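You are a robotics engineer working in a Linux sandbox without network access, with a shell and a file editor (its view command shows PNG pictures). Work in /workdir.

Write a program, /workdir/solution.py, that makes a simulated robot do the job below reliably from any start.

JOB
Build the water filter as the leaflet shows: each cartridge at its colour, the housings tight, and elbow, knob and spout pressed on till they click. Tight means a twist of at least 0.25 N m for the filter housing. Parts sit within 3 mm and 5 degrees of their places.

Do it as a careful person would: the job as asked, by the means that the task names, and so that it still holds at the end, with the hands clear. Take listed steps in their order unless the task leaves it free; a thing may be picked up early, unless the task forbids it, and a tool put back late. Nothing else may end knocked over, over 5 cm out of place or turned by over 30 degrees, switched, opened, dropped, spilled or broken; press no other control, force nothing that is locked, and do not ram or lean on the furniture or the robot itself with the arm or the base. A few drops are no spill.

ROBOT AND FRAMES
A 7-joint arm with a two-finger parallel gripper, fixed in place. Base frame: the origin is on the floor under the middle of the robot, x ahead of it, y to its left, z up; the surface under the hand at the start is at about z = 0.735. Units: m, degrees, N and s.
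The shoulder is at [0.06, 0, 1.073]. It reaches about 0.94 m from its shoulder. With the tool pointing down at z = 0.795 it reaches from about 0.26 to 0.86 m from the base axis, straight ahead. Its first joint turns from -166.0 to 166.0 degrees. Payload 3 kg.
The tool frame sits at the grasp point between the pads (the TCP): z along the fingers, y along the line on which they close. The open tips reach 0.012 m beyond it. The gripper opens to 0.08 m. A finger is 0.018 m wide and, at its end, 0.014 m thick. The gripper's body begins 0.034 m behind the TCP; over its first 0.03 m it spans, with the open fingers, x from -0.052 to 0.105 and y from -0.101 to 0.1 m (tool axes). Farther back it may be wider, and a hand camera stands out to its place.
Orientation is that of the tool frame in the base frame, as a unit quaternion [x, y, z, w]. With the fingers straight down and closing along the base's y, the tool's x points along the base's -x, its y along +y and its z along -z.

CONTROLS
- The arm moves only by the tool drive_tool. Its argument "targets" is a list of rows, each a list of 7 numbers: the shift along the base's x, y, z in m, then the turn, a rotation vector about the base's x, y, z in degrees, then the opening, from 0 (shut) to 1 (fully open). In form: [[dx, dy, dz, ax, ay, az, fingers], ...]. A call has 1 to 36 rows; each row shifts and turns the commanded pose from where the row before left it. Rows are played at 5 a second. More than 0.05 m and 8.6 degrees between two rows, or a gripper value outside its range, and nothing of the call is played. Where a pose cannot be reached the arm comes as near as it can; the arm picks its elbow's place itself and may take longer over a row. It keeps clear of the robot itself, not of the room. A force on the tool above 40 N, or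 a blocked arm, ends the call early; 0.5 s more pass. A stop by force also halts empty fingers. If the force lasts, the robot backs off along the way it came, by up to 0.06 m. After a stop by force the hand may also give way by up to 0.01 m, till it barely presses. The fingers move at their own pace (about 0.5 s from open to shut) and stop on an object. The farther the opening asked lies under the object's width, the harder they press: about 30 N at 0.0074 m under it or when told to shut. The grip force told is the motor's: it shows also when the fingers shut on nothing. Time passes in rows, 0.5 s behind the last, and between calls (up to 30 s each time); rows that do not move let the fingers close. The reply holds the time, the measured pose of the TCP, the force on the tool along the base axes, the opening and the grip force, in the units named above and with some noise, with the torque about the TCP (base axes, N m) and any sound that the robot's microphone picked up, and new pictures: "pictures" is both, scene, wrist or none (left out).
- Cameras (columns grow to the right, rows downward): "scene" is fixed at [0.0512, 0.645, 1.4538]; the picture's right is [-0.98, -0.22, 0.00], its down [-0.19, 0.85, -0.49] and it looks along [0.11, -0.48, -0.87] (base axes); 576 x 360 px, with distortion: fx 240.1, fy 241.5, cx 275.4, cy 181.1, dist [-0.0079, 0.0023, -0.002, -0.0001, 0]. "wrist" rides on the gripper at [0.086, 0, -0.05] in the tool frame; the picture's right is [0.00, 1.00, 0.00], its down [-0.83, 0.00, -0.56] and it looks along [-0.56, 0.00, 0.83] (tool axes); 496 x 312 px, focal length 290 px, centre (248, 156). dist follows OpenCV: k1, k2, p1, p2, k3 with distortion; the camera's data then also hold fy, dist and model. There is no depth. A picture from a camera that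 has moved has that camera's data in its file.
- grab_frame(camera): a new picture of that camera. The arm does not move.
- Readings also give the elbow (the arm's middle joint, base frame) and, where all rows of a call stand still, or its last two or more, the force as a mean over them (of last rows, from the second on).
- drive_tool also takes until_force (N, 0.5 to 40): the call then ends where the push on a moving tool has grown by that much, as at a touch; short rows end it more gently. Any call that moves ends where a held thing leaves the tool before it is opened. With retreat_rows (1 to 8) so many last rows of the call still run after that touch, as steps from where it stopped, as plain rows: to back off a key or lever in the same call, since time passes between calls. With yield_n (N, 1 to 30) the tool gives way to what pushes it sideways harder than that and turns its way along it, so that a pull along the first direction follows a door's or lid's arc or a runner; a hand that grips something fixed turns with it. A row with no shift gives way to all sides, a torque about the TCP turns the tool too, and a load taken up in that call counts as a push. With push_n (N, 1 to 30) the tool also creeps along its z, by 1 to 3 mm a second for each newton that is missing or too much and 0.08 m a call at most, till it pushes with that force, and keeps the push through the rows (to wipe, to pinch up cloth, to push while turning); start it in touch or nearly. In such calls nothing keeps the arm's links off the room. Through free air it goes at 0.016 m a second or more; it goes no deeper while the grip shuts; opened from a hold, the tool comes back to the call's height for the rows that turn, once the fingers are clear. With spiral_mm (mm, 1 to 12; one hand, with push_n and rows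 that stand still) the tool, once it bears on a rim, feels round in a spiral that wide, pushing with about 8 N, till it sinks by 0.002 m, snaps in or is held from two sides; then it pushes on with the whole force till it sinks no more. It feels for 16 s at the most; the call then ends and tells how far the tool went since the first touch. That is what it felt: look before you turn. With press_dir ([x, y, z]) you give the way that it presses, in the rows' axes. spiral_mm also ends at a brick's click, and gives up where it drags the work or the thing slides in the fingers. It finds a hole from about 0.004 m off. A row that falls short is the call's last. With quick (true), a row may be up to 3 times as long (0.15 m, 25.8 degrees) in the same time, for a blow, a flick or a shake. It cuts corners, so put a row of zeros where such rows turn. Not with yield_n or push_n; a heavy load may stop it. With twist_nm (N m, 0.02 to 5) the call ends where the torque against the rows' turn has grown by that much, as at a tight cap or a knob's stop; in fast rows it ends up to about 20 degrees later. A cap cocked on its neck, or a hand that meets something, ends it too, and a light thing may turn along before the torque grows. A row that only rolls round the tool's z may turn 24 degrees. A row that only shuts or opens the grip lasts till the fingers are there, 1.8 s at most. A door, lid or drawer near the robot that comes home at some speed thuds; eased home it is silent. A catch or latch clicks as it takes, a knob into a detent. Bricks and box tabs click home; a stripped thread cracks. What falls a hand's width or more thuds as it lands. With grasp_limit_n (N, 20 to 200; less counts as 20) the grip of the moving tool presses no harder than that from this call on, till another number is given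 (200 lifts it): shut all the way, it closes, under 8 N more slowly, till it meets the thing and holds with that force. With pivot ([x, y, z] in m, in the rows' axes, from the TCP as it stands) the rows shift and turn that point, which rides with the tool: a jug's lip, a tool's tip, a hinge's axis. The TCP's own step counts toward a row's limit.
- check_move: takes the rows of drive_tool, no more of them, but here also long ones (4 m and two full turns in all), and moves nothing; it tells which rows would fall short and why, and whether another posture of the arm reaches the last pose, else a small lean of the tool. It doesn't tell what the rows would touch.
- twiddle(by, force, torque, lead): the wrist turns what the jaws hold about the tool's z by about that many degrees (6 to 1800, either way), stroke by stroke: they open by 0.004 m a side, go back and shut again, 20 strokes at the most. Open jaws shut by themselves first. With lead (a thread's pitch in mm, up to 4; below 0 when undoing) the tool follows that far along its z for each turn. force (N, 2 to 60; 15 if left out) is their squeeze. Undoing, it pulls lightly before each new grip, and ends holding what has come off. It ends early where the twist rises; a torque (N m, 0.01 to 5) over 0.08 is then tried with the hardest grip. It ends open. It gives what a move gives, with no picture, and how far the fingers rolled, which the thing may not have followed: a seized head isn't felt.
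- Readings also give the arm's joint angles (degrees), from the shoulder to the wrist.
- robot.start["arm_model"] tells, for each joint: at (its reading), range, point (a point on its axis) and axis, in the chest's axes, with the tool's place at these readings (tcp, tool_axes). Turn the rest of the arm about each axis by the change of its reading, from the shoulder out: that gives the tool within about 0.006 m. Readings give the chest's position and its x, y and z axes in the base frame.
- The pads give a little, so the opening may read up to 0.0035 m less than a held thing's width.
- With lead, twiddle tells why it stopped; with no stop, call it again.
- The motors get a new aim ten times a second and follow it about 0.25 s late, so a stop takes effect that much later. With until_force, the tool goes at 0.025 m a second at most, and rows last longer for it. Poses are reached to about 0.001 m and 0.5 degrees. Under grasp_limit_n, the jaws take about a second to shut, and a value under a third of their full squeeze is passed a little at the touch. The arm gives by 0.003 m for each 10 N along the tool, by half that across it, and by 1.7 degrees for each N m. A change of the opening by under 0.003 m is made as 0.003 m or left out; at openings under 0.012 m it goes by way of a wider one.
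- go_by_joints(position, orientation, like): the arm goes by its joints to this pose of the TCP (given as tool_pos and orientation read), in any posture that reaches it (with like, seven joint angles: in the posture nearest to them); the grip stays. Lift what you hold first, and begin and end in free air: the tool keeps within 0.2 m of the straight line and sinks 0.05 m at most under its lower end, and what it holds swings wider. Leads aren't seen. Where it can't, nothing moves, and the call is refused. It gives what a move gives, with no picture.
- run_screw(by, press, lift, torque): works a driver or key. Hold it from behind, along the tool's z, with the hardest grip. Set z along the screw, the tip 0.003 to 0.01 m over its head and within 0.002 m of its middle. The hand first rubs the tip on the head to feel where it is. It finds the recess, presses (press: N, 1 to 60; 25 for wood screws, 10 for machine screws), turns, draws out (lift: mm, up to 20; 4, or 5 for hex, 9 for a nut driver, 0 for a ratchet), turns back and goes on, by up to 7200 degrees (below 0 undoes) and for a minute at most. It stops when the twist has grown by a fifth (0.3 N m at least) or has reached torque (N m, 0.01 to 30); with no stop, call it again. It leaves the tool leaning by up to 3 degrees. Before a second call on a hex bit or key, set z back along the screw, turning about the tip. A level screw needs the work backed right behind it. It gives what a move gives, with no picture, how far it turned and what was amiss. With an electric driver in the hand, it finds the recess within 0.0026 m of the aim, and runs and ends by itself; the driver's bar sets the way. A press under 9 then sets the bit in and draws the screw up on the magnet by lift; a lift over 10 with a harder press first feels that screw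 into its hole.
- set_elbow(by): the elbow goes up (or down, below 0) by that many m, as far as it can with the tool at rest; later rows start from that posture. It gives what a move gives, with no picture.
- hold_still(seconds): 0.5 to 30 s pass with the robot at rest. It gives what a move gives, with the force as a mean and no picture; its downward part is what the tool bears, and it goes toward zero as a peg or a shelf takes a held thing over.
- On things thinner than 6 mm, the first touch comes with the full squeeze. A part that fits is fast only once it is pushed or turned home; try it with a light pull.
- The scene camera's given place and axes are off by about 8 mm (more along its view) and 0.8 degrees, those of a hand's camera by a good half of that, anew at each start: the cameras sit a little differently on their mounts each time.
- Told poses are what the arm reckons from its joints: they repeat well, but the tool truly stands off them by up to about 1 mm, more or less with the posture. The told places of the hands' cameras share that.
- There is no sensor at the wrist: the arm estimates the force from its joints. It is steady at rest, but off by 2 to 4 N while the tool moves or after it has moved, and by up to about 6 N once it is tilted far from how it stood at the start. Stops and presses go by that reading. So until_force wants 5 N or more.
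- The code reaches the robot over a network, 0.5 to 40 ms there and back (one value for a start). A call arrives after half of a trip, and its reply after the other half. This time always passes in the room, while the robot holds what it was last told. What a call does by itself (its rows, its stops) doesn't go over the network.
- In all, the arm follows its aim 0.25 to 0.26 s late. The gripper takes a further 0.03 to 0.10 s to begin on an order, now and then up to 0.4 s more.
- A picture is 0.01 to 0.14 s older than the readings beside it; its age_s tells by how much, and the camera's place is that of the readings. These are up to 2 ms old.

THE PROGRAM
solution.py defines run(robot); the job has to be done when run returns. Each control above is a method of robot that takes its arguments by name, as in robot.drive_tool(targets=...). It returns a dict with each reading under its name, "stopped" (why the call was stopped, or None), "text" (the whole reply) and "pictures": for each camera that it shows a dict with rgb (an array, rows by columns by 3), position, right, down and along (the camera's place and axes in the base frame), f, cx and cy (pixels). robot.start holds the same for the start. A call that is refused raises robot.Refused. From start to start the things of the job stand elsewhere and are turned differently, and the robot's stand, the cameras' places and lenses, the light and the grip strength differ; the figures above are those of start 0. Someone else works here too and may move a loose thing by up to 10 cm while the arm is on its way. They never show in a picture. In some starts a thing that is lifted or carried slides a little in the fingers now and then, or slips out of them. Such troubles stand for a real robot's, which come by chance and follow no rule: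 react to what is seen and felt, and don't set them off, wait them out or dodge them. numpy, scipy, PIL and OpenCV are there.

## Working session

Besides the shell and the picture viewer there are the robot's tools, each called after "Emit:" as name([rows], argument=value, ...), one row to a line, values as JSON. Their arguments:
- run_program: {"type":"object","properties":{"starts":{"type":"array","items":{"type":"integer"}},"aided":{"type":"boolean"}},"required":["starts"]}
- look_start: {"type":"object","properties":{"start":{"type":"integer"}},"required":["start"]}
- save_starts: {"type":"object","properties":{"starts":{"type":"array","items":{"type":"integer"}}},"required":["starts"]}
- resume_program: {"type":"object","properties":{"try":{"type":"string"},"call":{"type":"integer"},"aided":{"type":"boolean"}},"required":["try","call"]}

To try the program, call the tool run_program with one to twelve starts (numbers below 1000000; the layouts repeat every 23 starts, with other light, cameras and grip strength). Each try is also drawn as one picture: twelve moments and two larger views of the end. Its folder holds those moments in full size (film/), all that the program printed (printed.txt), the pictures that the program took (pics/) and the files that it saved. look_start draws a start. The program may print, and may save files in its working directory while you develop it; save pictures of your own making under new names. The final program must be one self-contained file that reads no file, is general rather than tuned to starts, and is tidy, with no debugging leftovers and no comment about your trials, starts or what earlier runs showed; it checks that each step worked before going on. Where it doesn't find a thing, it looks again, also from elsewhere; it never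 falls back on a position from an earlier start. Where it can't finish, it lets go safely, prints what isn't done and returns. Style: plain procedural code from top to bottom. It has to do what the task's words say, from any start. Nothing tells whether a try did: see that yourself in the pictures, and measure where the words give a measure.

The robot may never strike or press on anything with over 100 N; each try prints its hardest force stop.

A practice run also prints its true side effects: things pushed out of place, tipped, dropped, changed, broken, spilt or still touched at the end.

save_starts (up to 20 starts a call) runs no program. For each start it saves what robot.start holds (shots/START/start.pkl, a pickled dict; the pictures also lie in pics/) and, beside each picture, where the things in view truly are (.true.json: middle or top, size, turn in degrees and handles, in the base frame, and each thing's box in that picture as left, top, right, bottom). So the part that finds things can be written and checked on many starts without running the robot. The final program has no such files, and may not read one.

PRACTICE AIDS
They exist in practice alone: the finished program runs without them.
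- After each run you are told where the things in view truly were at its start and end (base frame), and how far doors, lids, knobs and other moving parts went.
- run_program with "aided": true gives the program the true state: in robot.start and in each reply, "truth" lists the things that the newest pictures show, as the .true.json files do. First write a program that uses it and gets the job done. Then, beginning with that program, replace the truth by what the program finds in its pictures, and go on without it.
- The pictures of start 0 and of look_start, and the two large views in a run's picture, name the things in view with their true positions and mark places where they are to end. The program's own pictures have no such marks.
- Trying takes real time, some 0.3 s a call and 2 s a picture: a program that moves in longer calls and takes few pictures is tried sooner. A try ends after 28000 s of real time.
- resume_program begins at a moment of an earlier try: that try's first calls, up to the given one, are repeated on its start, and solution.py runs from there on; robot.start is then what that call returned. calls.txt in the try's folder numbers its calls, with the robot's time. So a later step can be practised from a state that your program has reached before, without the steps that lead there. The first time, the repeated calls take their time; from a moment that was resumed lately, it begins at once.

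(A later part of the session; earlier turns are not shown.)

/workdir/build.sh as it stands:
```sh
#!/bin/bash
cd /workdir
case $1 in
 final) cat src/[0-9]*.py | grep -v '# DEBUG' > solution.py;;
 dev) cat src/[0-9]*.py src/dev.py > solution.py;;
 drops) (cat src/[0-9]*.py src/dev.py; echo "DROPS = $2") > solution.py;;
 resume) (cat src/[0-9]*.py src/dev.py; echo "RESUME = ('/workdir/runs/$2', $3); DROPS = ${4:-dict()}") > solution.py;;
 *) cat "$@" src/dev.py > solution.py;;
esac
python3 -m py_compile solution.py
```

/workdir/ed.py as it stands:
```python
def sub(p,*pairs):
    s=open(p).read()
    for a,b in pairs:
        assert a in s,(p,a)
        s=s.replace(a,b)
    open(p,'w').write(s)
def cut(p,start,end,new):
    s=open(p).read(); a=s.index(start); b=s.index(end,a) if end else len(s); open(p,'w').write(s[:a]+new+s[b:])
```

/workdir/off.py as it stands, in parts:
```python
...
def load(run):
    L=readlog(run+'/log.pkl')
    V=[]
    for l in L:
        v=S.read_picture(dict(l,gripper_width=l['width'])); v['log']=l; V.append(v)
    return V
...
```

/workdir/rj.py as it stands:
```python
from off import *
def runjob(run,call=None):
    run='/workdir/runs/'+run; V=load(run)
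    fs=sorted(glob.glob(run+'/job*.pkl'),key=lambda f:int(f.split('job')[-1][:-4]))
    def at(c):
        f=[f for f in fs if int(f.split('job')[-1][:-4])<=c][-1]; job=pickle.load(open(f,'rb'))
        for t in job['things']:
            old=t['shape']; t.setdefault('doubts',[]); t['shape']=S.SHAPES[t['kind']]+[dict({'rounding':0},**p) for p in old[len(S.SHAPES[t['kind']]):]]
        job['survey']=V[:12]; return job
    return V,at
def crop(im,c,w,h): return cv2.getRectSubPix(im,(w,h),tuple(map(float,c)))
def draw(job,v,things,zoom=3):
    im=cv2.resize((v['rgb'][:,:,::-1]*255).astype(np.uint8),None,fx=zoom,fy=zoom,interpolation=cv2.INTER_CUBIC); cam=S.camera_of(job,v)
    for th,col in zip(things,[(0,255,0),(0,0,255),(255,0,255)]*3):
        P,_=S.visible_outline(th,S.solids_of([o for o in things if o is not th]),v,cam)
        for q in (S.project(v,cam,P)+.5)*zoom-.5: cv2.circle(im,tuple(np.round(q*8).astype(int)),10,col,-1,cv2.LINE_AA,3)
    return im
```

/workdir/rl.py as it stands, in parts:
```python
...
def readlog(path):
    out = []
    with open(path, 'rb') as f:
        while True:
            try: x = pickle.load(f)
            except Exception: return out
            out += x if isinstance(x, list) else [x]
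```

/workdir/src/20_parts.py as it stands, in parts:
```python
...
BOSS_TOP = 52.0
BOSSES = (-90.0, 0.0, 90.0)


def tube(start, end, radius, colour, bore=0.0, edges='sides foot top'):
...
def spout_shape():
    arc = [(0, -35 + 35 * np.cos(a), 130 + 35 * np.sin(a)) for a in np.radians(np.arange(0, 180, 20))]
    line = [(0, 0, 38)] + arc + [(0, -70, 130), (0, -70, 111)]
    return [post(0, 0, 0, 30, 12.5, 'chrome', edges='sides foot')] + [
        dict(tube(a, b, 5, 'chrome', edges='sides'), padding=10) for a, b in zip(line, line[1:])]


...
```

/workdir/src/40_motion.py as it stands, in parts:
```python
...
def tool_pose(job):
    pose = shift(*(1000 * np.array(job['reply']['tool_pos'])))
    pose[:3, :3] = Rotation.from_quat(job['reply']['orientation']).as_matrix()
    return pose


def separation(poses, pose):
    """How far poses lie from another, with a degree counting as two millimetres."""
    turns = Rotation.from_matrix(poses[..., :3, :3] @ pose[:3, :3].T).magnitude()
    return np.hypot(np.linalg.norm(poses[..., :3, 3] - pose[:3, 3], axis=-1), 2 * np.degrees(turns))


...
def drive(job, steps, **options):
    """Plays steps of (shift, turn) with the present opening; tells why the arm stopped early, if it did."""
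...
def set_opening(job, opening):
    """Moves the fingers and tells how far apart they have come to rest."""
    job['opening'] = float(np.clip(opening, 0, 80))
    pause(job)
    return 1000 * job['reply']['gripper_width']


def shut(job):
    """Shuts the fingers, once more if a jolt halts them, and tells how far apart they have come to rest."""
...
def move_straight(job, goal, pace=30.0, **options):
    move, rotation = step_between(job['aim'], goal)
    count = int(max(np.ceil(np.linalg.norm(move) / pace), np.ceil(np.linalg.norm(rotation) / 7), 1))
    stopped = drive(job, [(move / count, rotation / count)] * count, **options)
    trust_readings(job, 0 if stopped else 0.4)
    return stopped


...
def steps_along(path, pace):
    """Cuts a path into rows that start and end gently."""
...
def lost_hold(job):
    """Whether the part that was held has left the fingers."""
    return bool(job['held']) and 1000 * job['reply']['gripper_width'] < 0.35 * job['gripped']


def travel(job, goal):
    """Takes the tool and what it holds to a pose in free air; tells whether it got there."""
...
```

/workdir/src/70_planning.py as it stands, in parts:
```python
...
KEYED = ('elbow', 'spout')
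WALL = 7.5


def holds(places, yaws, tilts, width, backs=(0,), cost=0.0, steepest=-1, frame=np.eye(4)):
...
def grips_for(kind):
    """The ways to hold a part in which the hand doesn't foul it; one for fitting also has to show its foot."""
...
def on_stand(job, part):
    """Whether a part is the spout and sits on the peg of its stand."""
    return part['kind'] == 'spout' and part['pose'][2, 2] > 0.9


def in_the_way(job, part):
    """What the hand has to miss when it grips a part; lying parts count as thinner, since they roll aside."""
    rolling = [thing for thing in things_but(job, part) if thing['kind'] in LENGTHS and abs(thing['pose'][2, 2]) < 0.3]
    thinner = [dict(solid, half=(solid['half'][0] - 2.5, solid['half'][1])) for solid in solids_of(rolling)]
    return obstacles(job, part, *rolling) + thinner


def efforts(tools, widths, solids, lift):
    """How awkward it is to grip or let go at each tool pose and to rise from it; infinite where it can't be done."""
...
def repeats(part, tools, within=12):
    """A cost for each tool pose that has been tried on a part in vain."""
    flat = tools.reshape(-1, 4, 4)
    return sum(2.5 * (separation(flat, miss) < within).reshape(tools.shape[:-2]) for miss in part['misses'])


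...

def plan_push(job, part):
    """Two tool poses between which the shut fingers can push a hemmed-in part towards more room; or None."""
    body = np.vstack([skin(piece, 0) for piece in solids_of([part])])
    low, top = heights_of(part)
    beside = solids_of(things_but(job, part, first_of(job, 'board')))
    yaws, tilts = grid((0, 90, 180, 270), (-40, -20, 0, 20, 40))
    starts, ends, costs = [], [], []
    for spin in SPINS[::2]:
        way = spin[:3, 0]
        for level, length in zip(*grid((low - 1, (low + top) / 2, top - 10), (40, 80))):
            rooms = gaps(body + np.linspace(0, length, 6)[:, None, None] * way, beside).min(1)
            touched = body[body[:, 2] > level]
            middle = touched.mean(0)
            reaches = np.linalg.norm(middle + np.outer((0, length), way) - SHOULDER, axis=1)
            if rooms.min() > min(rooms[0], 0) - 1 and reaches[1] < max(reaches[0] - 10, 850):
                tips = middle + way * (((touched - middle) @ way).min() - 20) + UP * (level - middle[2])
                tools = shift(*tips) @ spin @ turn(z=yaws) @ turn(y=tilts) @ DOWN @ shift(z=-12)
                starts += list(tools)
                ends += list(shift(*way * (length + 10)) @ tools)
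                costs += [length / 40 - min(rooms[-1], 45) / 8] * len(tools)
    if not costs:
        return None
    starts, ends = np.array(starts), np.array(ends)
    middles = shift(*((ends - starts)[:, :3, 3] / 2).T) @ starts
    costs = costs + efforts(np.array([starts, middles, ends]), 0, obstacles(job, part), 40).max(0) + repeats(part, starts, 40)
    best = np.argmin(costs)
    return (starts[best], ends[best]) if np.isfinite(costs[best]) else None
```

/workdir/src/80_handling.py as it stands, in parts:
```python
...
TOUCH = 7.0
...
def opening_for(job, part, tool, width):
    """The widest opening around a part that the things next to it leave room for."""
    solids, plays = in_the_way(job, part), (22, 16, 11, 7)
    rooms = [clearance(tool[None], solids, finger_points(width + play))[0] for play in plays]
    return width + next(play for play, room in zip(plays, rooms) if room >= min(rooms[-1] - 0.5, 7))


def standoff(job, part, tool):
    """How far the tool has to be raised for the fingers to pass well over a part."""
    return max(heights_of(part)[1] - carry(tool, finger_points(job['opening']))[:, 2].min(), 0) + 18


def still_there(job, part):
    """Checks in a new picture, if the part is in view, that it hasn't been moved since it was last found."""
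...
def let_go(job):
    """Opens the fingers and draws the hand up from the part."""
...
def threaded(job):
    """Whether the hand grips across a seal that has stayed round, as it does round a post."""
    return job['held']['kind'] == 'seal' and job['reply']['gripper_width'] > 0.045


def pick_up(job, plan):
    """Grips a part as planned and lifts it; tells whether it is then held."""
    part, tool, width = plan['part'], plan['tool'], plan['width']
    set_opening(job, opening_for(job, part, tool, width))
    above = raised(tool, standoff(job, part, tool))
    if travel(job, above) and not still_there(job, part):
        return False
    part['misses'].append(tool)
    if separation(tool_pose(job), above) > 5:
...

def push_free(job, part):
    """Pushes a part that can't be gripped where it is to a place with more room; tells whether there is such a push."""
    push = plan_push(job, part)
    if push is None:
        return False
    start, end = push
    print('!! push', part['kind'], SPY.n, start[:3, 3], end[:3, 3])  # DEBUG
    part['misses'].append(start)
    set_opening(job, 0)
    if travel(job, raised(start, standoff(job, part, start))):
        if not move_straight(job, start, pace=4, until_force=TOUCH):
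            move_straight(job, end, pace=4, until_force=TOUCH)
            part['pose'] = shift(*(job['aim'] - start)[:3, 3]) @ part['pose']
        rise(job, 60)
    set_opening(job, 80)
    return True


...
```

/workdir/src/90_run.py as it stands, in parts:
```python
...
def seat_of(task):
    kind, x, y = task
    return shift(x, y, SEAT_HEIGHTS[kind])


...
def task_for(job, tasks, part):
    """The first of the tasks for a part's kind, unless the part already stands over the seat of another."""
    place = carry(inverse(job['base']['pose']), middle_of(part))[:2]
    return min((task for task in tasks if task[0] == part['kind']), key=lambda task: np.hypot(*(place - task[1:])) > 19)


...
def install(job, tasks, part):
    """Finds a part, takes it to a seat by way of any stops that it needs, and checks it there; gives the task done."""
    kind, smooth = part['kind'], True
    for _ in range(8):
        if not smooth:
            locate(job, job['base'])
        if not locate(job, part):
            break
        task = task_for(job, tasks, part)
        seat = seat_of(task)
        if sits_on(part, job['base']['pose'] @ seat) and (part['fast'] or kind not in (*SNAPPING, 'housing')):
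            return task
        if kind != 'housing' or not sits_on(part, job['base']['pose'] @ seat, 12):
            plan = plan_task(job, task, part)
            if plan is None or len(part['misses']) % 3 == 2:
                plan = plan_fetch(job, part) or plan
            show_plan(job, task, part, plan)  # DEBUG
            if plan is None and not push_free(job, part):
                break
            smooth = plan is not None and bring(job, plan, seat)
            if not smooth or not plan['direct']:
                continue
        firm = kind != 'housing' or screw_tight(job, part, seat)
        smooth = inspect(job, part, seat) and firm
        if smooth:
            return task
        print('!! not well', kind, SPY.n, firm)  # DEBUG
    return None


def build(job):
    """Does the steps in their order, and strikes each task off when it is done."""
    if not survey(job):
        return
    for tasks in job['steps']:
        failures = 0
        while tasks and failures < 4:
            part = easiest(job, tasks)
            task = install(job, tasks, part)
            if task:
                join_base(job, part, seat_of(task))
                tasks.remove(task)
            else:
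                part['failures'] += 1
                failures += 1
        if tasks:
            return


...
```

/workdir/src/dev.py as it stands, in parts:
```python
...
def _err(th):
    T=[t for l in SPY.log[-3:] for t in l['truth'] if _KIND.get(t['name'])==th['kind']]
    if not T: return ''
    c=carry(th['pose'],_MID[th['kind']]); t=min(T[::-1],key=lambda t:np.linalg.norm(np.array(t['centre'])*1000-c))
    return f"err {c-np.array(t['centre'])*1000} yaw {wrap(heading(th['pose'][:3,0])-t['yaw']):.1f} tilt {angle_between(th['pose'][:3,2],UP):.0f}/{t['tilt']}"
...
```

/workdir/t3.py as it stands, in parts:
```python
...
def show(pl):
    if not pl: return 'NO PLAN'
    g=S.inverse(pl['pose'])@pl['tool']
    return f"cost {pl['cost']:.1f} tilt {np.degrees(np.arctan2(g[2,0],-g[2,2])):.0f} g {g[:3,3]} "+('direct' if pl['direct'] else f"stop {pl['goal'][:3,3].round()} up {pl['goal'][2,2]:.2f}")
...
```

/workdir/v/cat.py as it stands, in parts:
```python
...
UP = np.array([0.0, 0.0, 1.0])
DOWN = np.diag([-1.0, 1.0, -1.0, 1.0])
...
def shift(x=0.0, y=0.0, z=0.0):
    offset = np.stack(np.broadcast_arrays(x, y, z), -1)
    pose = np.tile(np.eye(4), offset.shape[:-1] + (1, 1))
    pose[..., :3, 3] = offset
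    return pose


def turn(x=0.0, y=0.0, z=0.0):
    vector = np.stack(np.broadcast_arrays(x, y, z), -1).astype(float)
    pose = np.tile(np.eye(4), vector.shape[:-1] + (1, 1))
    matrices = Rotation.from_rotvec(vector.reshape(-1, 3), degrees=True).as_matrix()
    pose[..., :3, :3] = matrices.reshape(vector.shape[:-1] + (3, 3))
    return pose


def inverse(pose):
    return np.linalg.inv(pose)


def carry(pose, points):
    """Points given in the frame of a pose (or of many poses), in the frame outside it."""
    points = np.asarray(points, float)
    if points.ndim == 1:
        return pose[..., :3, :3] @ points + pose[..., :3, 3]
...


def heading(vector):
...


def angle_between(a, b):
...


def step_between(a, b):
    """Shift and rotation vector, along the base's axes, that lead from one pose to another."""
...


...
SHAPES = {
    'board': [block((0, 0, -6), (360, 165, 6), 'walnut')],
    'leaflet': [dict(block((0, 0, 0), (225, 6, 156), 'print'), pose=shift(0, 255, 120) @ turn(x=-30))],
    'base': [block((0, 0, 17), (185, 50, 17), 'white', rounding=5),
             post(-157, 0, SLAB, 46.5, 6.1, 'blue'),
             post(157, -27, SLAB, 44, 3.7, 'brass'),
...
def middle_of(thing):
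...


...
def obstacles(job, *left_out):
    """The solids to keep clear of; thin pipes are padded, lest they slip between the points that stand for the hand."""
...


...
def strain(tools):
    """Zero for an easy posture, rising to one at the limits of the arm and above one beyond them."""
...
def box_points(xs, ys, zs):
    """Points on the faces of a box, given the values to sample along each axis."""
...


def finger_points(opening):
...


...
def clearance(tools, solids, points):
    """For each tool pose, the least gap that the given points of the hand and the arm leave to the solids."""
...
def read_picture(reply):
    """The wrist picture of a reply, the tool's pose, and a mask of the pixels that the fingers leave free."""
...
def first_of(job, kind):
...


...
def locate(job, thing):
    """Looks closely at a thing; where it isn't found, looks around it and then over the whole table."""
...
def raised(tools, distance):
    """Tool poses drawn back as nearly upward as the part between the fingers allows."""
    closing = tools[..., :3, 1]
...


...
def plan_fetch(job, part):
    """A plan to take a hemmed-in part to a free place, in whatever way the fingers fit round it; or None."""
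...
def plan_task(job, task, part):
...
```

```bash
cd /workdir; cat > t10.py <<'E'
from t3 import *
V,at=runjob('033_start19'); job=at(737); B=job['base']['pose']
sp=S.first_of(job,'spout'); print(S.inverse(B)@sp['pose'])
for k in (3,9,60,100,150,190,193):
    for t in V[k]['log']['truth']:
        if t['name']=='spout': print(k,V[k]['log']['t'],t['centre'],t['yaw'],t['tilt'],t['size'])
from scipy.spatial import ConvexHull
def hull(P):
    e=ConvexHull(P).equations; return e
across=np.linspace(-102,102,17); BP=S.BODY_POINTS
n=[85,len(S.box_points((-1,0,1),across[::2],(-50,-68,-86,-105))),len(S.box_points((-52,-38),(-19,-6,6,19),(-45,-62,-80,-100))),36,60]; c=np.cumsum([0]+n)
H={'shell':hull(BP[:c[2]]),'plug':hull(BP[c[2]:c[3]]),'camera':hull(BP[c[3]:c[4]]),'flange':hull(BP[c[4]:])}
line=np.vstack([np.linspace(S.carry(p['pose'],[0,0,-p['half'][1]]),S.carry(p['pose'],[0,0,p['half'][1]]),int(p['half'][1])+1) for p in S.SHAPES['spout'][1:]])
true=sp['pose'].copy(); piv=S.shift(*S.carry(sp['pose'],[0,0,8])); 
from scipy.optimize import least_squares
f=lambda x:piv@S.turn(*x)@S.inverse(piv)@sp['pose']
r=least_squares(lambda x:np.r_[S.carry(f(x),MID['spout'])[:2]-[908,240],S.angle_between(f(x)[:3,2],S.UP)-7,S.heading(f(x)[:3,0])+90],[1,1,0]); true=f(r.x); print(r.x,r.fun,S.inverse(B)@true)
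def clear(T,pose):
    L=S.carry(S.inverse(T)@pose,line); return {k:(L@e[:,:3].T+e[:,3]).max(1).min()-5 for k,e in H.items()}
others=S.obstacles(job,sp,S.first_of(job,'knob')); res=[]
for tilt in range(-40,41,5):
  for yaw in np.arange(0,360,5):
    T=B@S.shift(157,-27,34+16.5)@S.turn(z=yaw)@S.turn(y=tilt)@S.DOWN
    Ts=np.array([S.raised(T,d) for d in (0,15,30,45,60,80,100)])
    o=S.clearance(Ts,others,BP).min()
    if o>2:
        cs=[clear(t,true) for t in Ts]; s=min(min(c.values()) for c in cs)
        res.append((min(o,s),tilt,yaw,o,s,float(S.strain(T)),min(cs[0],key=cs[0].get),min(cs[0].values())))
for r in sorted(res,reverse=True)[:25]: print(np.array(r[:6]),r[6:])
print([ (r[1],r[2],round(r[3]),round(r[4])) for r in res if r[1]==-25])
E
python3 t10.py
```

```text
--
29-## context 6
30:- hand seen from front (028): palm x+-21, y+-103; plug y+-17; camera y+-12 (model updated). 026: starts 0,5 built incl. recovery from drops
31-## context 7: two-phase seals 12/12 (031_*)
[[  0.72   0.69  -0.02 289.44]
 [ -0.69   0.72  -0.04  31.25]
 [ -0.02   0.04   1.    12.59]
 [  0.     0.     0.     1.  ]]
3 17.1 [0.912, 0.237, 0.845] -85.0 3 [0.025, 0.087, 0.171]
9 38.0 [0.912, 0.237, 0.845] -85.0 3 [0.025, 0.087, 0.171]
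60 370.5 [0.91, 0.237, 0.844] -85.0 5 [0.025, 0.087, 0.171]
100 646.0 [0.909, 0.237, 0.844] -85.0 6 [0.025, 0.087, 0.171]
150 1338.3 [0.908, 0.24, 0.844] -90.0 7 [0.025, 0.087, 0.171]
190 1617.3 [0.908, 0.24, 0.844] -90.0 7 [0.025, 0.087, 0.171]
193 1632.4 [0.908, 0.24, 0.844] -90.0 7 [0.025, 0.087, 0.171]
[ 0.42 -4.18 -1.42] [-0.26 -0.05 -0.33 -0.03] [[  0.71   0.7   -0.06 289.83]
 [ -0.71   0.7   -0.1   31.69]
 [ -0.02   0.11   0.99  12.64]
 [  0.     0.     0.     1.  ]]
[ 4.01  5.   20.    4.01  4.8   1.43] ('plug', np.float64(4.802474970800276))
[  1.09 -10.   155.     2.02   1.09   1.15] ('flange', np.float64(1.085909604822433))
[  0.42 -10.   160.     2.22   0.42   1.22] ('flange', np.float64(0.4163082015286932))
[ 0.38 10.   20.    6.12  0.38  1.73] ('flange', np.float64(0.3817018861614656))
[ 0.38 10.   25.    4.16  0.38  1.78] ('flange', np.float64(0.3809200124613099))
[ -0.69 -15.   140.     3.49  -0.69   0.87] ('flange', np.float64(-0.6864142380313254))
[ -1.46  40.   270.     6.77  -1.46   0.93] ('shell', np.float64(10.253792180042328))
[ -1.46 -40.    90.     6.77  -1.46   0.89] ('shell', np.float64(10.253792180042328))
[ -1.97 -15.   145.     5.1   -1.97   0.97] ('flange', np.float64(-1.9707444140318913))
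[ -3.38 -15.   150.     6.4   -3.38   1.07] ('flange', np.float64(-3.3847322901313106))
[ -3.48 -15.   135.     2.59  -3.48   0.78] ('shell', np.float64(-3.479714720666067))
[ -3.53 -10.   205.     4.16  -3.53   1.78] ('flange', np.float64(0.38092001246149465))
[ -4.37 -15.   210.     4.66  -4.37   2.18] ('flange', np.float64(-4.367503935378494))
[-4.37 15.   30.    4.66 -4.37  2.18] ('flange', np.float64(-4.367503935378522))
[ -4.6  -15.   155.     6.82  -4.6    1.17] ('flange', np.float64(-4.598250863584241))
[ -4.97  35.   270.     3.25  -4.97   1.08] ('shell', np.float64(5.755342913010541))
[ -4.97 -35.    90.     3.25  -4.97   0.88] ('shell', np.float64(5.755342913010541))
[ -5.34   5.   300.     2.05  -5.34   1.2 ] ('shell', np.float64(-0.9474909366918318))
[ -6.42 -20.   145.    10.19  -6.42   0.94] ('flange', np.float64(-6.417256854801025))
[ -6.8  -15.   130.     2.48  -6.8    0.69] ('shell', np.float64(-6.746531919703539))
[ -6.83 -20.   140.     8.57  -6.83   0.82] ('shell', np.float64(-6.826071947861962))
[-6.9  15.   25.    8.93 -6.9   2.12] ('flange', np.float64(-6.897852037426389))
[ -6.9  -15.   205.     8.65  -6.9    2.12] ('flange', np.float64(-6.897852037426418))
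[ -6.93 -15.   160.     7.    -6.93   1.28] ('flange', np.float64(-6.934806306846411))
[ -7.81  40.   275.    12.35  -7.81   0.86] ('shell', np.float64(5.144043795616017))
[(-25, np.int64(100), 7, -23), (-25, np.int64(105), 13, -28), (-25, np.int64(110), 13, -31), (-25, np.int64(115), 12, -30), (-25, np.int64(120), 12, -27), (-25, np.int64(125), 12, -23), (-25, np.int64(130), 12, -19), (-25, np.int64(135), 13, -15), (-25, np.int64(140), 14, -12), (-25, np.int64(145), 16, -10), (-25, np.int64(150), 17, -12), (-25, np.int64(155), 17, -16), (-25, np.int64(160), 17, -19), (-25, np.int64(165), 17, -21), (-25, np.int64(170), 16, -23), (-25, np.int64(175), 14, -26), (-25, np.int64(180), 13, -26), (-25, np.int64(185), 12, -28), (-25, np.int64(190), 12, -28), (-25, np.int64(195), 12, -26), (-25, np.int64(200), 12, -25), (-25, np.int64(205), 13, -22), (-25, np.int64(210), 14, -19), (-25, np.int64(215), 9, -14), (-25, np.int64(220), 3, -15)]
```

```bash
cd /workdir && python3 - <<'E'
s=open('t10.py').read()
s=s[:s.index("others=S.obstacles")]+'''
others=S.obstacles(job,sp,S.first_of(job,'knob')); res=[]
for tilt in range(-70,71,5):
  for yaw in np.arange(0,180,5):
   for back in (0,4):
    T=B@S.shift(157,-27,34+15.5)@S.turn(z=yaw+(180 if tilt>0 else 0))@S.turn(y=tilt)@S.DOWN@S.shift(z=-back)
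    for flip in (0,1):
      if flip: T=T@S.turn(z=180)
      Ts=np.array([S.raised(T,d) for d in (0,15,30,45,60,80,100)])
      o=S.clearance(Ts,others,BP).min()
      if o>4 and S.strain(T)<1.0:
        cs=[min(clear(t,true).values()) for t in Ts]; s=min(cs)
        res.append((min(o,s),tilt,yaw,back,flip,o,s,min(cs[:3]),float(S.strain(T)),S.clearance(T[None],others,S.finger_points(26.4))[0],T[2,0]))
for r in sorted(res,reverse=True)[:40:2]: print(np.array(r))
'''
open('t10.py','w').write(s)
E
python3 t10.py | tail -20
```

```text
[ 7.41 45.   85.    4.    1.    7.41 10.71 12.13  0.9   3.48 -0.71]
[ 4.97 50.   90.    0.    0.   13.64  4.97  6.43  0.99  0.89  0.77]
[ 4.97 50.   90.    0.    1.    6.38  4.97  6.43  0.99  0.89 -0.77]
[  4.8  -55.    95.     4.     1.    25.84   4.8    6.17   0.94   3.54   0.82]
[ 4.62 45.   85.    0.    1.    4.62  8.23  9.66  0.9   0.65 -0.71]
[ 4.58 45.   90.    4.    1.   13.06  4.58  5.68  0.89  3.48 -0.71]
[ 4.58 45.   90.    4.    0.   13.06  4.58  5.68  0.89  3.48  0.71]
[ 1.91 55.   95.    0.    0.   22.57  1.91  3.31  0.93  1.24  0.82]
[ 1.86 45.   90.    0.    1.   10.24  1.86  3.19  0.89  0.65 -0.71]
[ 1.86 45.   90.    0.    0.   10.24  1.86  3.19  0.89  0.65  0.71]
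[ 1.77 50.   95.    4.    0.   22.32  1.77  2.69  0.82  3.46  0.77]
[ 1.77 50.   95.    4.    1.    8.95  1.77  2.69  0.82  3.46 -0.77]
[ 0.97 40.   90.    4.    1.    9.33  0.97  1.9   0.89  3.59 -0.64]
[  0.97 -40.    90.     4.     1.     9.33   0.97   1.9    0.92   3.59   0.64]
[ -0.73  15.   140.     4.     1.     4.52  -0.73  -0.73   0.86   5.44  -0.26]
[-1.08 50.   95.    0.    1.    6.38 -1.08  0.05  0.82  0.89 -0.77]
[ -1.08 -50.    95.     0.     1.    19.25  -1.08   0.05   0.82   0.89   0.77]
[ -1.12  15.   145.     4.     1.     6.13  -1.12  -1.12   0.96   5.44  -0.26]
[ -1.32  55.   100.     4.     0.    26.5   -1.32  -0.05   0.82   3.54   0.82]
[-1.58 40.   90.    0.    1.    6.77 -1.58 -0.33  0.89  0.52 -0.64]
```

```bash
cd /workdir && cat > e1.py <<'E'
from ed import *
sub('src/20_parts.py',("padding=10","padding=13"),
("    line = [(0, 0, 38)] + arc + [(0, -70, 130), (0, -70, 111)]","    line = [(0, 0, 38)] + arc + [(0, -70, 130), NOZZLE]"),
("BOSSES = (-90.0, 0.0, 90.0)\n","BOSSES = (-90.0, 0.0, 90.0)\nNOZZLE = (0, -70, 111)\n"))
sub('src/70_planning.py',
('''def plan_push(job, part):''','''def plan_swivel(job, spout, seat):
    """A plan to turn the spout on its stand till its nozzle leaves the hand room over a seat; or None."""
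    grips, peg, angles = grips_for('spout'), shift(*spout['pose'][:3, 3]), np.arange(-120, 121, 10)
    poses = peg @ turn(z=angles) @ inverse(peg) @ spout['pose']
    tools = poses[:, None] @ grips['pose']
    costs = efforts(tools, grips['width'], in_the_way(job, spout), 40) + repeats(spout, tools)
    rooms = np.hypot(*(carry(poses, NOZZLE) - seat[:3, 3])[:, :2].T)
    plans = []
    for last in np.flatnonzero(rooms > ELBOW_ROOM + 10):
        way = np.linspace(len(angles) // 2, last, 25).round().astype(int)
        totals = costs[way].max(0) + grips['cost'] + abs(angles[last]) / 100 - rooms[last] / 25
        best = np.argmin(totals)
        plans.append({'cost': totals[best], 'part': spout, 'pose': spout['pose'], 'tool': tools[way[0], best],
                      'width': grips['width'][best], 'path': tools[way, best], 'rough': False})
    return min((plan for plan in plans if np.isfinite(plan['cost'])), key=lambda plan: plan['cost'], default=None)


def plan_push(job, part):'''),
("WALL = 7.5\n","WALL = 7.5\nELBOW_ROOM = 120.0\n"))
sub('src/70_planning.py',("ELBOW_ROOM","HAND_ROOM"))
cut('src/80_handling.py','def pick_up(job, plan):','def push_free','''def take_hold(job, plan):
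    """Grips a part as planned; tells whether it is then between the fingers."""
    part, tool, width = plan['part'], plan['tool'], plan['width']
    set_opening(job, opening_for(job, part, tool, width))
    above = raised(tool, standoff(job, part, tool))
    if travel(job, above) and not still_there(job, part):
        return False
    part['misses'].append(tool)
    if separation(tool_pose(job), above) > 5:
        print('!! pick_up: not reached', part['kind'], SPY.n)  # DEBUG
        return False
    move_straight(job, tool, pace=4, until_force=TOUCH)
    short = carry(inverse(tool_pose(job)), tool[:3, 3])
    if np.linalg.norm(short) > 3.2:
        print('!! pick_up: touched early', part['kind'], SPY.n, short, job['reply']['contact_force'])  # DEBUG
        move_straight(job, above, pace=12)
        return False
    set_opening(job, width + 1)
    reached = shut(job)
    print('   gripped', round(reached, 1), job['reply']['gripper_force'])  # DEBUG
    job.update(held=part, grip=shift(short[0], 0, short[2]) @ inverse(tool) @ plan['pose'],
               width=width, gripped=max(reached, WALL))
    yielding = plan['rough'] or part['kind'] == 'seal' and width > WALL and reached < 29
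    if not (width / 5 if yielding else max(width - 5, width / 2)) < reached < width + 4:
        print('!! pick_up: bad grip', part['kind'], SPY.n, reached)  # DEBUG
        let_go(job)
    return bool(job['held'])


def pick_up(job, plan):
    """Grips a part as planned and lifts it; tells whether it is then held."""
    if not take_hold(job, plan):
        return False
    lift = (plan['pose'][:3, 2] if on_stand(job, plan['part']) else UP) * (8 if threaded(job) else 32)
    if move_straight(job, shift(*lift) @ job['aim'], 8, until_force=9) or lost_hold(job):
        print('!! pick_up: not lifted', plan['part']['kind'], SPY.n, job['reply']['stopped'])  # DEBUG
        if not lost_hold(job):
            move_straight(job, plan['tool'], pace=4, until_force=TOUCH)
        let_go(job)
        return False
    plan['part'].update(misses=[], fast=False)
    return True


def swivel_spout(job, seat):
    """Turns the spout on its stand, if its nozzle is where the hand has to go to reach a seat."""
    spout = first_of(job, 'spout')
    for _ in range(3):
        locate(job, spout)
        print('   swivel room', np.hypot(*(carry(spout['pose'], NOZZLE) - seat[:3, 3])[:2]).round(), _err(spout))  # DEBUG
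        crowding = on_stand(job, spout) and np.hypot(*(carry(spout['pose'], NOZZLE) - seat[:3, 3])[:2]) < HAND_ROOM
        plan = plan_swivel(job, spout, seat) if crowding else None
        if plan is None:
            break
        if take_hold(job, plan):
            drive(job, steps_along(plan['path'], 4), until_force=9)
            print('   swivelled', job['reply']['stopped'], job['reply']['contact_force'])  # DEBUG
            let_go(job)
    spout['misses'] = []


''')
sub('src/90_run.py',('''        failures = 0
''','''        failures = 0
        if tasks and tasks[0][0] == 'knob':
            swivel_spout(job, job['base']['pose'] @ seat_of(tasks[0]))
'''))
E
python3 e1.py && grep -n -A3 "def steps_along" src/40_motion.py
```

```text
111:def steps_along(path, pace):
112-    """Cuts a path into rows that start and end gently."""
113-    moves = np.linalg.norm(np.diff(path[:, :3, 3], axis=0), axis=1)
114-    turns = Rotation.from_matrix(path[1:, :3, :3] @ path[:-1, :3, :3].transpose(0, 2, 1)).magnitude()
```

```bash
cd /workdir && cat > e1.py <<'E'
from ed import *
cut('src/70_planning.py','def plan_swivel','def plan_push','''def plan_swivel(job, spout, seat):
    """A plan to turn the spout on its stand till its nozzle leaves the hand room over a seat; or None."""
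    grips, peg, angles = grips_for('spout'), shift(*spout['pose'][:3, 3]), np.arange(-120, 121)
    poses = peg @ turn(z=angles) @ inverse(peg) @ spout['pose']
    tools = poses[::10, None] @ grips['pose']
    costs = efforts(tools, grips['width'], in_the_way(job, spout), 40) + repeats(spout, tools)
    rooms = np.hypot(*(carry(poses, NOZZLE) - seat[:3, 3])[:, :2].T)
    plans = []
    for last in 10 * np.flatnonzero(rooms[::10] > HAND_ROOM + 10):
        way = np.linspace(len(angles) // 2, last, len(angles)).astype(int)
        totals = costs[np.unique(way // 10)].max(0) + grips['cost'] + abs(angles[last]) / 100 - rooms[last] / 25
        path = poses[way] @ grips['pose'][np.argmin(totals)]
        plans.append({'cost': totals.min(), 'part': spout, 'pose': spout['pose'], 'tool': path[0], 'path': path,
                      'width': grips['width'][0], 'rough': False})
    return min((plan for plan in plans if np.isfinite(plan['cost'])), key=lambda plan: plan['cost'], default=None)


''')
E
python3 e1.py; cat > t9.py <<'E'
from t3 import *
import re,sys
def fix(job):
    for t in job['things']:
        t.setdefault('doubts',[]); t['shape']=S.SHAPES[t['kind']]+t['shape'][len(S.SHAPES[t['kind']]):]
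rd=lambda ls:[S.read_picture(dict(l,gripper_width=l['width'])) for l in ls]
def sh(pl):
    if not pl: return 'NOPLAN'
    g=S.inverse(pl['pose'])@pl['tool']; return f"{pl['cost']:.1f}/{np.degrees(np.arctan2(g[2,0],-g[2,2])):.0f}"
for run in sorted(glob.glob('runs/03[23]_*'))[int(sys.argv[1])::2]:
    if not os.path.exists(run+'/log.pkl'): continue
    L=readlog(run+'/log.pkl')[:12]; text=open(run+'/out.txt').read(); o=run[5:]; seen=set()
    for m in re.finditer(r"\[(\d+) p(\d+)\] \('(knob|sediment|mineral|carbon|elbow)'.*cost ([\d.]+)",text):
        c,p,kind=int(m[1]),int(m[2]),m[3]
        if kind in seen or kind=='elbow' and 'stop' not in text[m.end():m.end()+60]: continue
        seen.add(kind); job=pickle.load(open(f'{run}/job{c}.pkl','rb')); fix(job)
        job['survey']=rd(L); part=S.first_of(job,kind); task=[t for s in S.STEPS for t in s if t[0]==kind][0]
        if kind=='knob':
            sp=S.first_of(job,'spout'); sw=S.plan_swivel(job,sp,job['base']['pose']@S.seat_of(task))
            if sw:
                new=sw['path'][-1]@S.inverse(sw['tool'])@sp['pose']; o+=f" swivel {sh(sw)} by {S.step_between(sp['pose'],new)[1][2]:.0f} strain {S.strain(sw['path']).max():.2f}"; sp['pose']=new
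                o+=' spout '+sh(S.plan_task(job,('spout',157,24),sp))
            else: o+=' NO SWIVEL'
        o+=f" {kind[:3]} {m[4]}>{sh(S.plan_task(job,task,part))}"
    print(o,flush=True)
E
(python3 t9.py 0 > a.txt &  python3 t9.py 1 > b.txt; wait); cat a.txt b.txt
```

```text
032_start11 car 0.4>0.4/-10 min 0.4>0.4/-15 sed 2.8>2.9/-30 elb 16.4>15.7/-84 swivel -4.4/-25 by 40 strain 0.43 spout 1.3/-25 kno 3.5>2.3/-15
032_start13 car 0.2>0.2/-5 min 5.2>5.2/80 sed 5.6>5.5/-60 elb 3.8>3.8/15 swivel -4.2/-25 by 40 strain 0.50 spout 1.2/-25 kno 3.1>2.3/-10
032_start15 min 0.1>0.1/-5 car 0.3>0.3/10 sed 0.2>0.3/-10 elb 15.8>9.8/60 swivel -4.8/-20 by 50 strain 0.37 spout 0.9/-20 kno 2.6>2.2/-20
032_start18 sed 0.1>0.1/0 car 0.2>0.2/10 min 0.1>0.1/0 elb 14.9>NOPLAN swivel -18.0/-15 by 60 strain 0.28 spout 5.0/-0 kno 3.1>3.2/25
032_start2 car 0.1>0.1/0 min 0.4>0.4/10 sed 0.1>0.1/-10 elb 3.9>3.9/15 swivel -4.8/-20 by 50 strain 0.37 spout 0.9/-20 kno 2.7>2.3/-20
032_start22 car 0.1>0.1/10 min 0.0>0.0/-0 sed 4.5>4.6/70 elb 4.1>4.0/10 swivel -5.6/-15 by 70 strain 0.32 spout 0.9/-15 kno 1.9>1.8/25
033_start1 min 0.2>0.2/-5 car 0.0>0.0/-0 sed 0.7>0.7/-20 elb 14.9>14.9/-84 swivel -4.9/-20 by 50 strain 0.39 spout 0.7/-20 kno 3.0>2.2/-20
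033_start14 car 0.0>0.0/0 min 0.1>0.1/-10 sed 3.1>3.1/40 elb 3.8>3.8/15 swivel -1.2/-35 by 40 strain 0.87 spout 4.8/-35 kno 3.6>2.5/-10
033_start17 car 0.1>0.6/-15 min 0.2>0.2/-5 sed 0.7>0.7/-20 elb 4.4>4.4/15 swivel -5.3/-20 by 60 strain 0.48 spout 0.8/-20 kno 2.5>2.0/-20
033_start3 min 0.0>0.0/5 car 0.0>0.0/5 sed 0.2>0.2/-5 elb 3.7>3.7/15 swivel -6.2/-10 by 90 strain 0.26 spout 0.7/-10 kno 2.0>1.7/25
033_start5 car 0.0>0.0/5 min 0.1>0.1/-5 sed 0.4>0.5/-15 elb 14.0>14.0/149
032_start12 car 0.0>0.0/5 min 0.1>0.1/-5 sed 0.1>0.1/0 elb 3.8>3.8/15 swivel -5.6/-15 by 70 strain 0.33 spout 0.7/-15 kno 2.1>1.9/10
032_start14 car 0.0>0.0/-0 min 0.1>0.1/-10
032_start16 car 0.3>0.3/10 min 0.3>0.3/-10
032_start19 car 0.1>0.1/-10 min 3.2>3.2/-40
032_start20 min 0.0>0.0/0 car 0.0>0.0/5 sed 3.6>3.3/-30 elb 14.7>9.1/66 swivel -4.4/-20 by 40 strain 0.31 spout 0.8/-20 kno 2.9>2.5/-20
032_start8 car 0.0>0.0/5 min 0.0>0.0/5 sed 0.0>0.0/0 elb 3.7>3.7/15 swivel -5.5/-15 by 70 strain 0.39 spout 0.9/-15 kno 1.8>1.8/10
033_start10 min 0.0>0.0/0 car 4.2>4.2/-60 sed 5.3>5.6/80 elb 14.5>14.5/155 swivel -5.9/-15 by 80 strain 0.41 spout 0.5/-10 kno 2.7>1.8/10
033_start16 car 0.3>0.3/10 min 0.3>0.3/-10 sed 10.4>11.1/75 elb 14.8>14.8/150 swivel -4.2/-25 by 40 strain 0.50 spout 1.2/-25 kno 3.3>2.4/-10
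033_start19 car 0.1>0.1/-10 min 3.1>3.1/-40 sed 6.3>6.8/-50 elb 3.8>3.8/15 swivel -1.0/-35 by 40 strain 0.83 spout 4.7/-30 kno 3.6>3.1/-10
033_start21 car 0.0>0.0/5 min 0.0>0.0/5 sed 0.2>0.2/-10 elb 3.8>3.8/15 swivel -5.0/-20 by 60 strain 0.41 spout 1.1/-20 kno 2.2>2.2/10
033_start4 car 0.0>0.0/0 min 0.1>0.1/-10 sed 1.8>2.0/-30 elb 3.7>3.7/15 swivel -4.3/-25 by 50 strain 0.55 spout 1.4/-25 kno 2.6>2.2/-20
033_start9 car 4.1>4.1/-60 min 4.6>4.6/90 sed 4.9>4.9/-60 elb 3.7>3.7/15 swivel -5.0/-20 by 60 strain 0.49 spout 1.0/-15 kno 1.9>1.9/10
```

```bash
cd /workdir && grep "'elbow'" runs/032_start18/out.txt; cat > t11.py <<'E'
from t3 import *
V,at=runjob('032_start18'); job=at(537); part=S.first_of(job,'elbow'); B=S.inverse(job['base']['pose'])
print([(t['kind'],S.carry(B,S.middle_of(t)).round()) for t in job['things']], S.carry(B,S.SHOULDER))
task=('elbow',-157,0)
print(show(S.plan_task(job,task,part)),show(S.plan_fetch(job,part)))
g=S.grips_for('elbow'); seat=job['base']['pose']@S.seat_of(task)
for pad in (13,6,0):
    for p in S.SHAPES['spout'][1:]: p['padding']=pad
    e=S.efforts(seat@g['pose'][g['final']],26,S.in_the_way(job,part),23); print(pad,np.isfinite(e).sum(),e.min(), show(S.plan_task(job,task,part)))
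E
python3 t11.py
```

```text
[537 p136] ('elbow', -157, 0) at [607. 305. 760.] err [ 0.41 -0.28  0.25] yaw 0.1 cost 14.9 tilt -15 h 15 yaw -23 stop [572.  42. 748.] up 0.00
[559 p142] ('elbow', -157, 0) at [580.  29. 748.] err [-0.07 -0.15  0.07] yaw 0.7 cost 8.1 tilt 65 h 25 yaw 90 stop [580.  29. 738.] up 0.98
[581 p148] ('elbow', -157, 0) at [580.  30. 751.] err [-0.31 -0.41  0.33] yaw 0.6 cost 2.4 tilt -20 h 25 yaw -10 direct
[('base', array([ 0.,  0., 17.])), ('board', array([-8., 52., 17.])), ('leaflet', array([-8., 52., 17.])), ('stand', array([-271.,  -86.,   17.])), ('rest', array([ 39., 165.,  17.])), ('knob', array([-187.,  112.,    9.])), ('elbow', array([-125.,  102.,   13.])), ('spout', array([-269.,  -82.,   99.]))] [-109.31  727.75  325.57]
NO PLAN cost 5.9 tilt -49 g [ 0.11  6.   15.81] stop [583.  44. 748.] up 0.00
13 0 inf NO PLAN
6 0 inf NO PLAN
0 1 1.4377304546774874 cost 13.8 tilt 147 g [ 0.   5.  15.5] stop [572.  15. 748.] up 0.00
```

```bash
cd /workdir && cat > e1.py <<'E'
from ed import *
cut('src/80_handling.py','def swivel_spout','def push_free','''def swivel_spout(job, seat):
    """Turns the spout on its stand, if its nozzle is where the hand has to go to reach a seat."""
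    spout = first_of(job, 'spout')
    for _ in range(3):
        crowding = nozzle_room(spout['pose'], seat) < HAND_ROOM and locate(job, spout) and on_stand(job, spout)
        plan = plan_swivel(job, spout, seat) if crowding else None
        if plan is None:
            break
        print('   swivel', SPY.n, nozzle_room(spout['pose'], seat).round(), _err(spout))  # DEBUG
        if take_hold(job, plan):
            drive(job, steps_along(plan['path'], 4), until_force=9)
            print('   swivelled', job['reply']['stopped'], job['reply']['contact_force'])  # DEBUG
            let_go(job)
            locate(job, spout)
            print('   swivel done', SPY.n, nozzle_room(spout['pose'], seat).round(), _err(spout))  # DEBUG
    spout['misses'] = []


''')
sub('src/70_planning.py',('''def plan_swivel''','''def nozzle_room(poses, seat):
    """How far the nozzle of a spout is from the axis of a seat."""
    return np.linalg.norm((carry(poses, NOZZLE) - seat[:3, 3])[..., :2], axis=-1)


def plan_swivel'''),("    rooms = np.hypot(*(carry(poses, NOZZLE) - seat[:3, 3])[:, :2].T)\n    plans = []\n","    rooms, plans = nozzle_room(poses, seat), []\n"),
("- rooms[last] / 25","- min(rooms[last], 160) / 30"))
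sub('src/90_run.py',('''        failures = 0
        if tasks and tasks[0][0] == 'knob':
            swivel_spout(job, job['base']['pose'] @ seat_of(tasks[0]))
''','''        failures = 0
'''),
('''    kind, smooth = part['kind'], True
''','''    kind, smooth = part['kind'], True
    if kind != 'spout':
        swivel_spout(job, job['base']['pose'] @ seat_of(task_for(job, tasks, part)))
'''))
E
python3 e1.py; cat >> t11.py <<'E'
for p in S.SHAPES['spout'][1:]: p['padding']=13
sp=S.first_of(job,'spout'); sw=S.plan_swivel(job,sp,seat); new=sw['path'][-1]@S.inverse(sw['tool'])@sp['pose']; print(S.step_between(sp['pose'],new)[1],S.nozzle_room(sp['pose'],seat),S.nozzle_room(new,seat)); sp['pose']=new
print(show(S.plan_task(job,task,part)), show(S.plan_task(job,('spout',157,24),sp)))
E
python3 t11.py | tail -2; ./build.sh drops "dict(seal=(.15,1),cartridge=(.3,1),housing=(.25,1),elbow=(.7,2),knob=(.8,2),spout=(.9,1))"; tail -3 solution.py
```

```text
[ 0. -0. 60.] 84.5424271759291 160.20057878459397
cost 13.2 tilt 147 g [ 0.   5.  15.5] stop [572.  15. 748.] up 0.00 cost 5.0 tilt -0 g [  0. -35. 165.] direct
        _build(job)
    job['steps'].append(job.get('given_up', []))
DROPS = dict(seal=(.15,1),cartridge=(.3,1),housing=(.25,1),elbow=(.7,2),knob=(.8,2),spout=(.9,1))
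```

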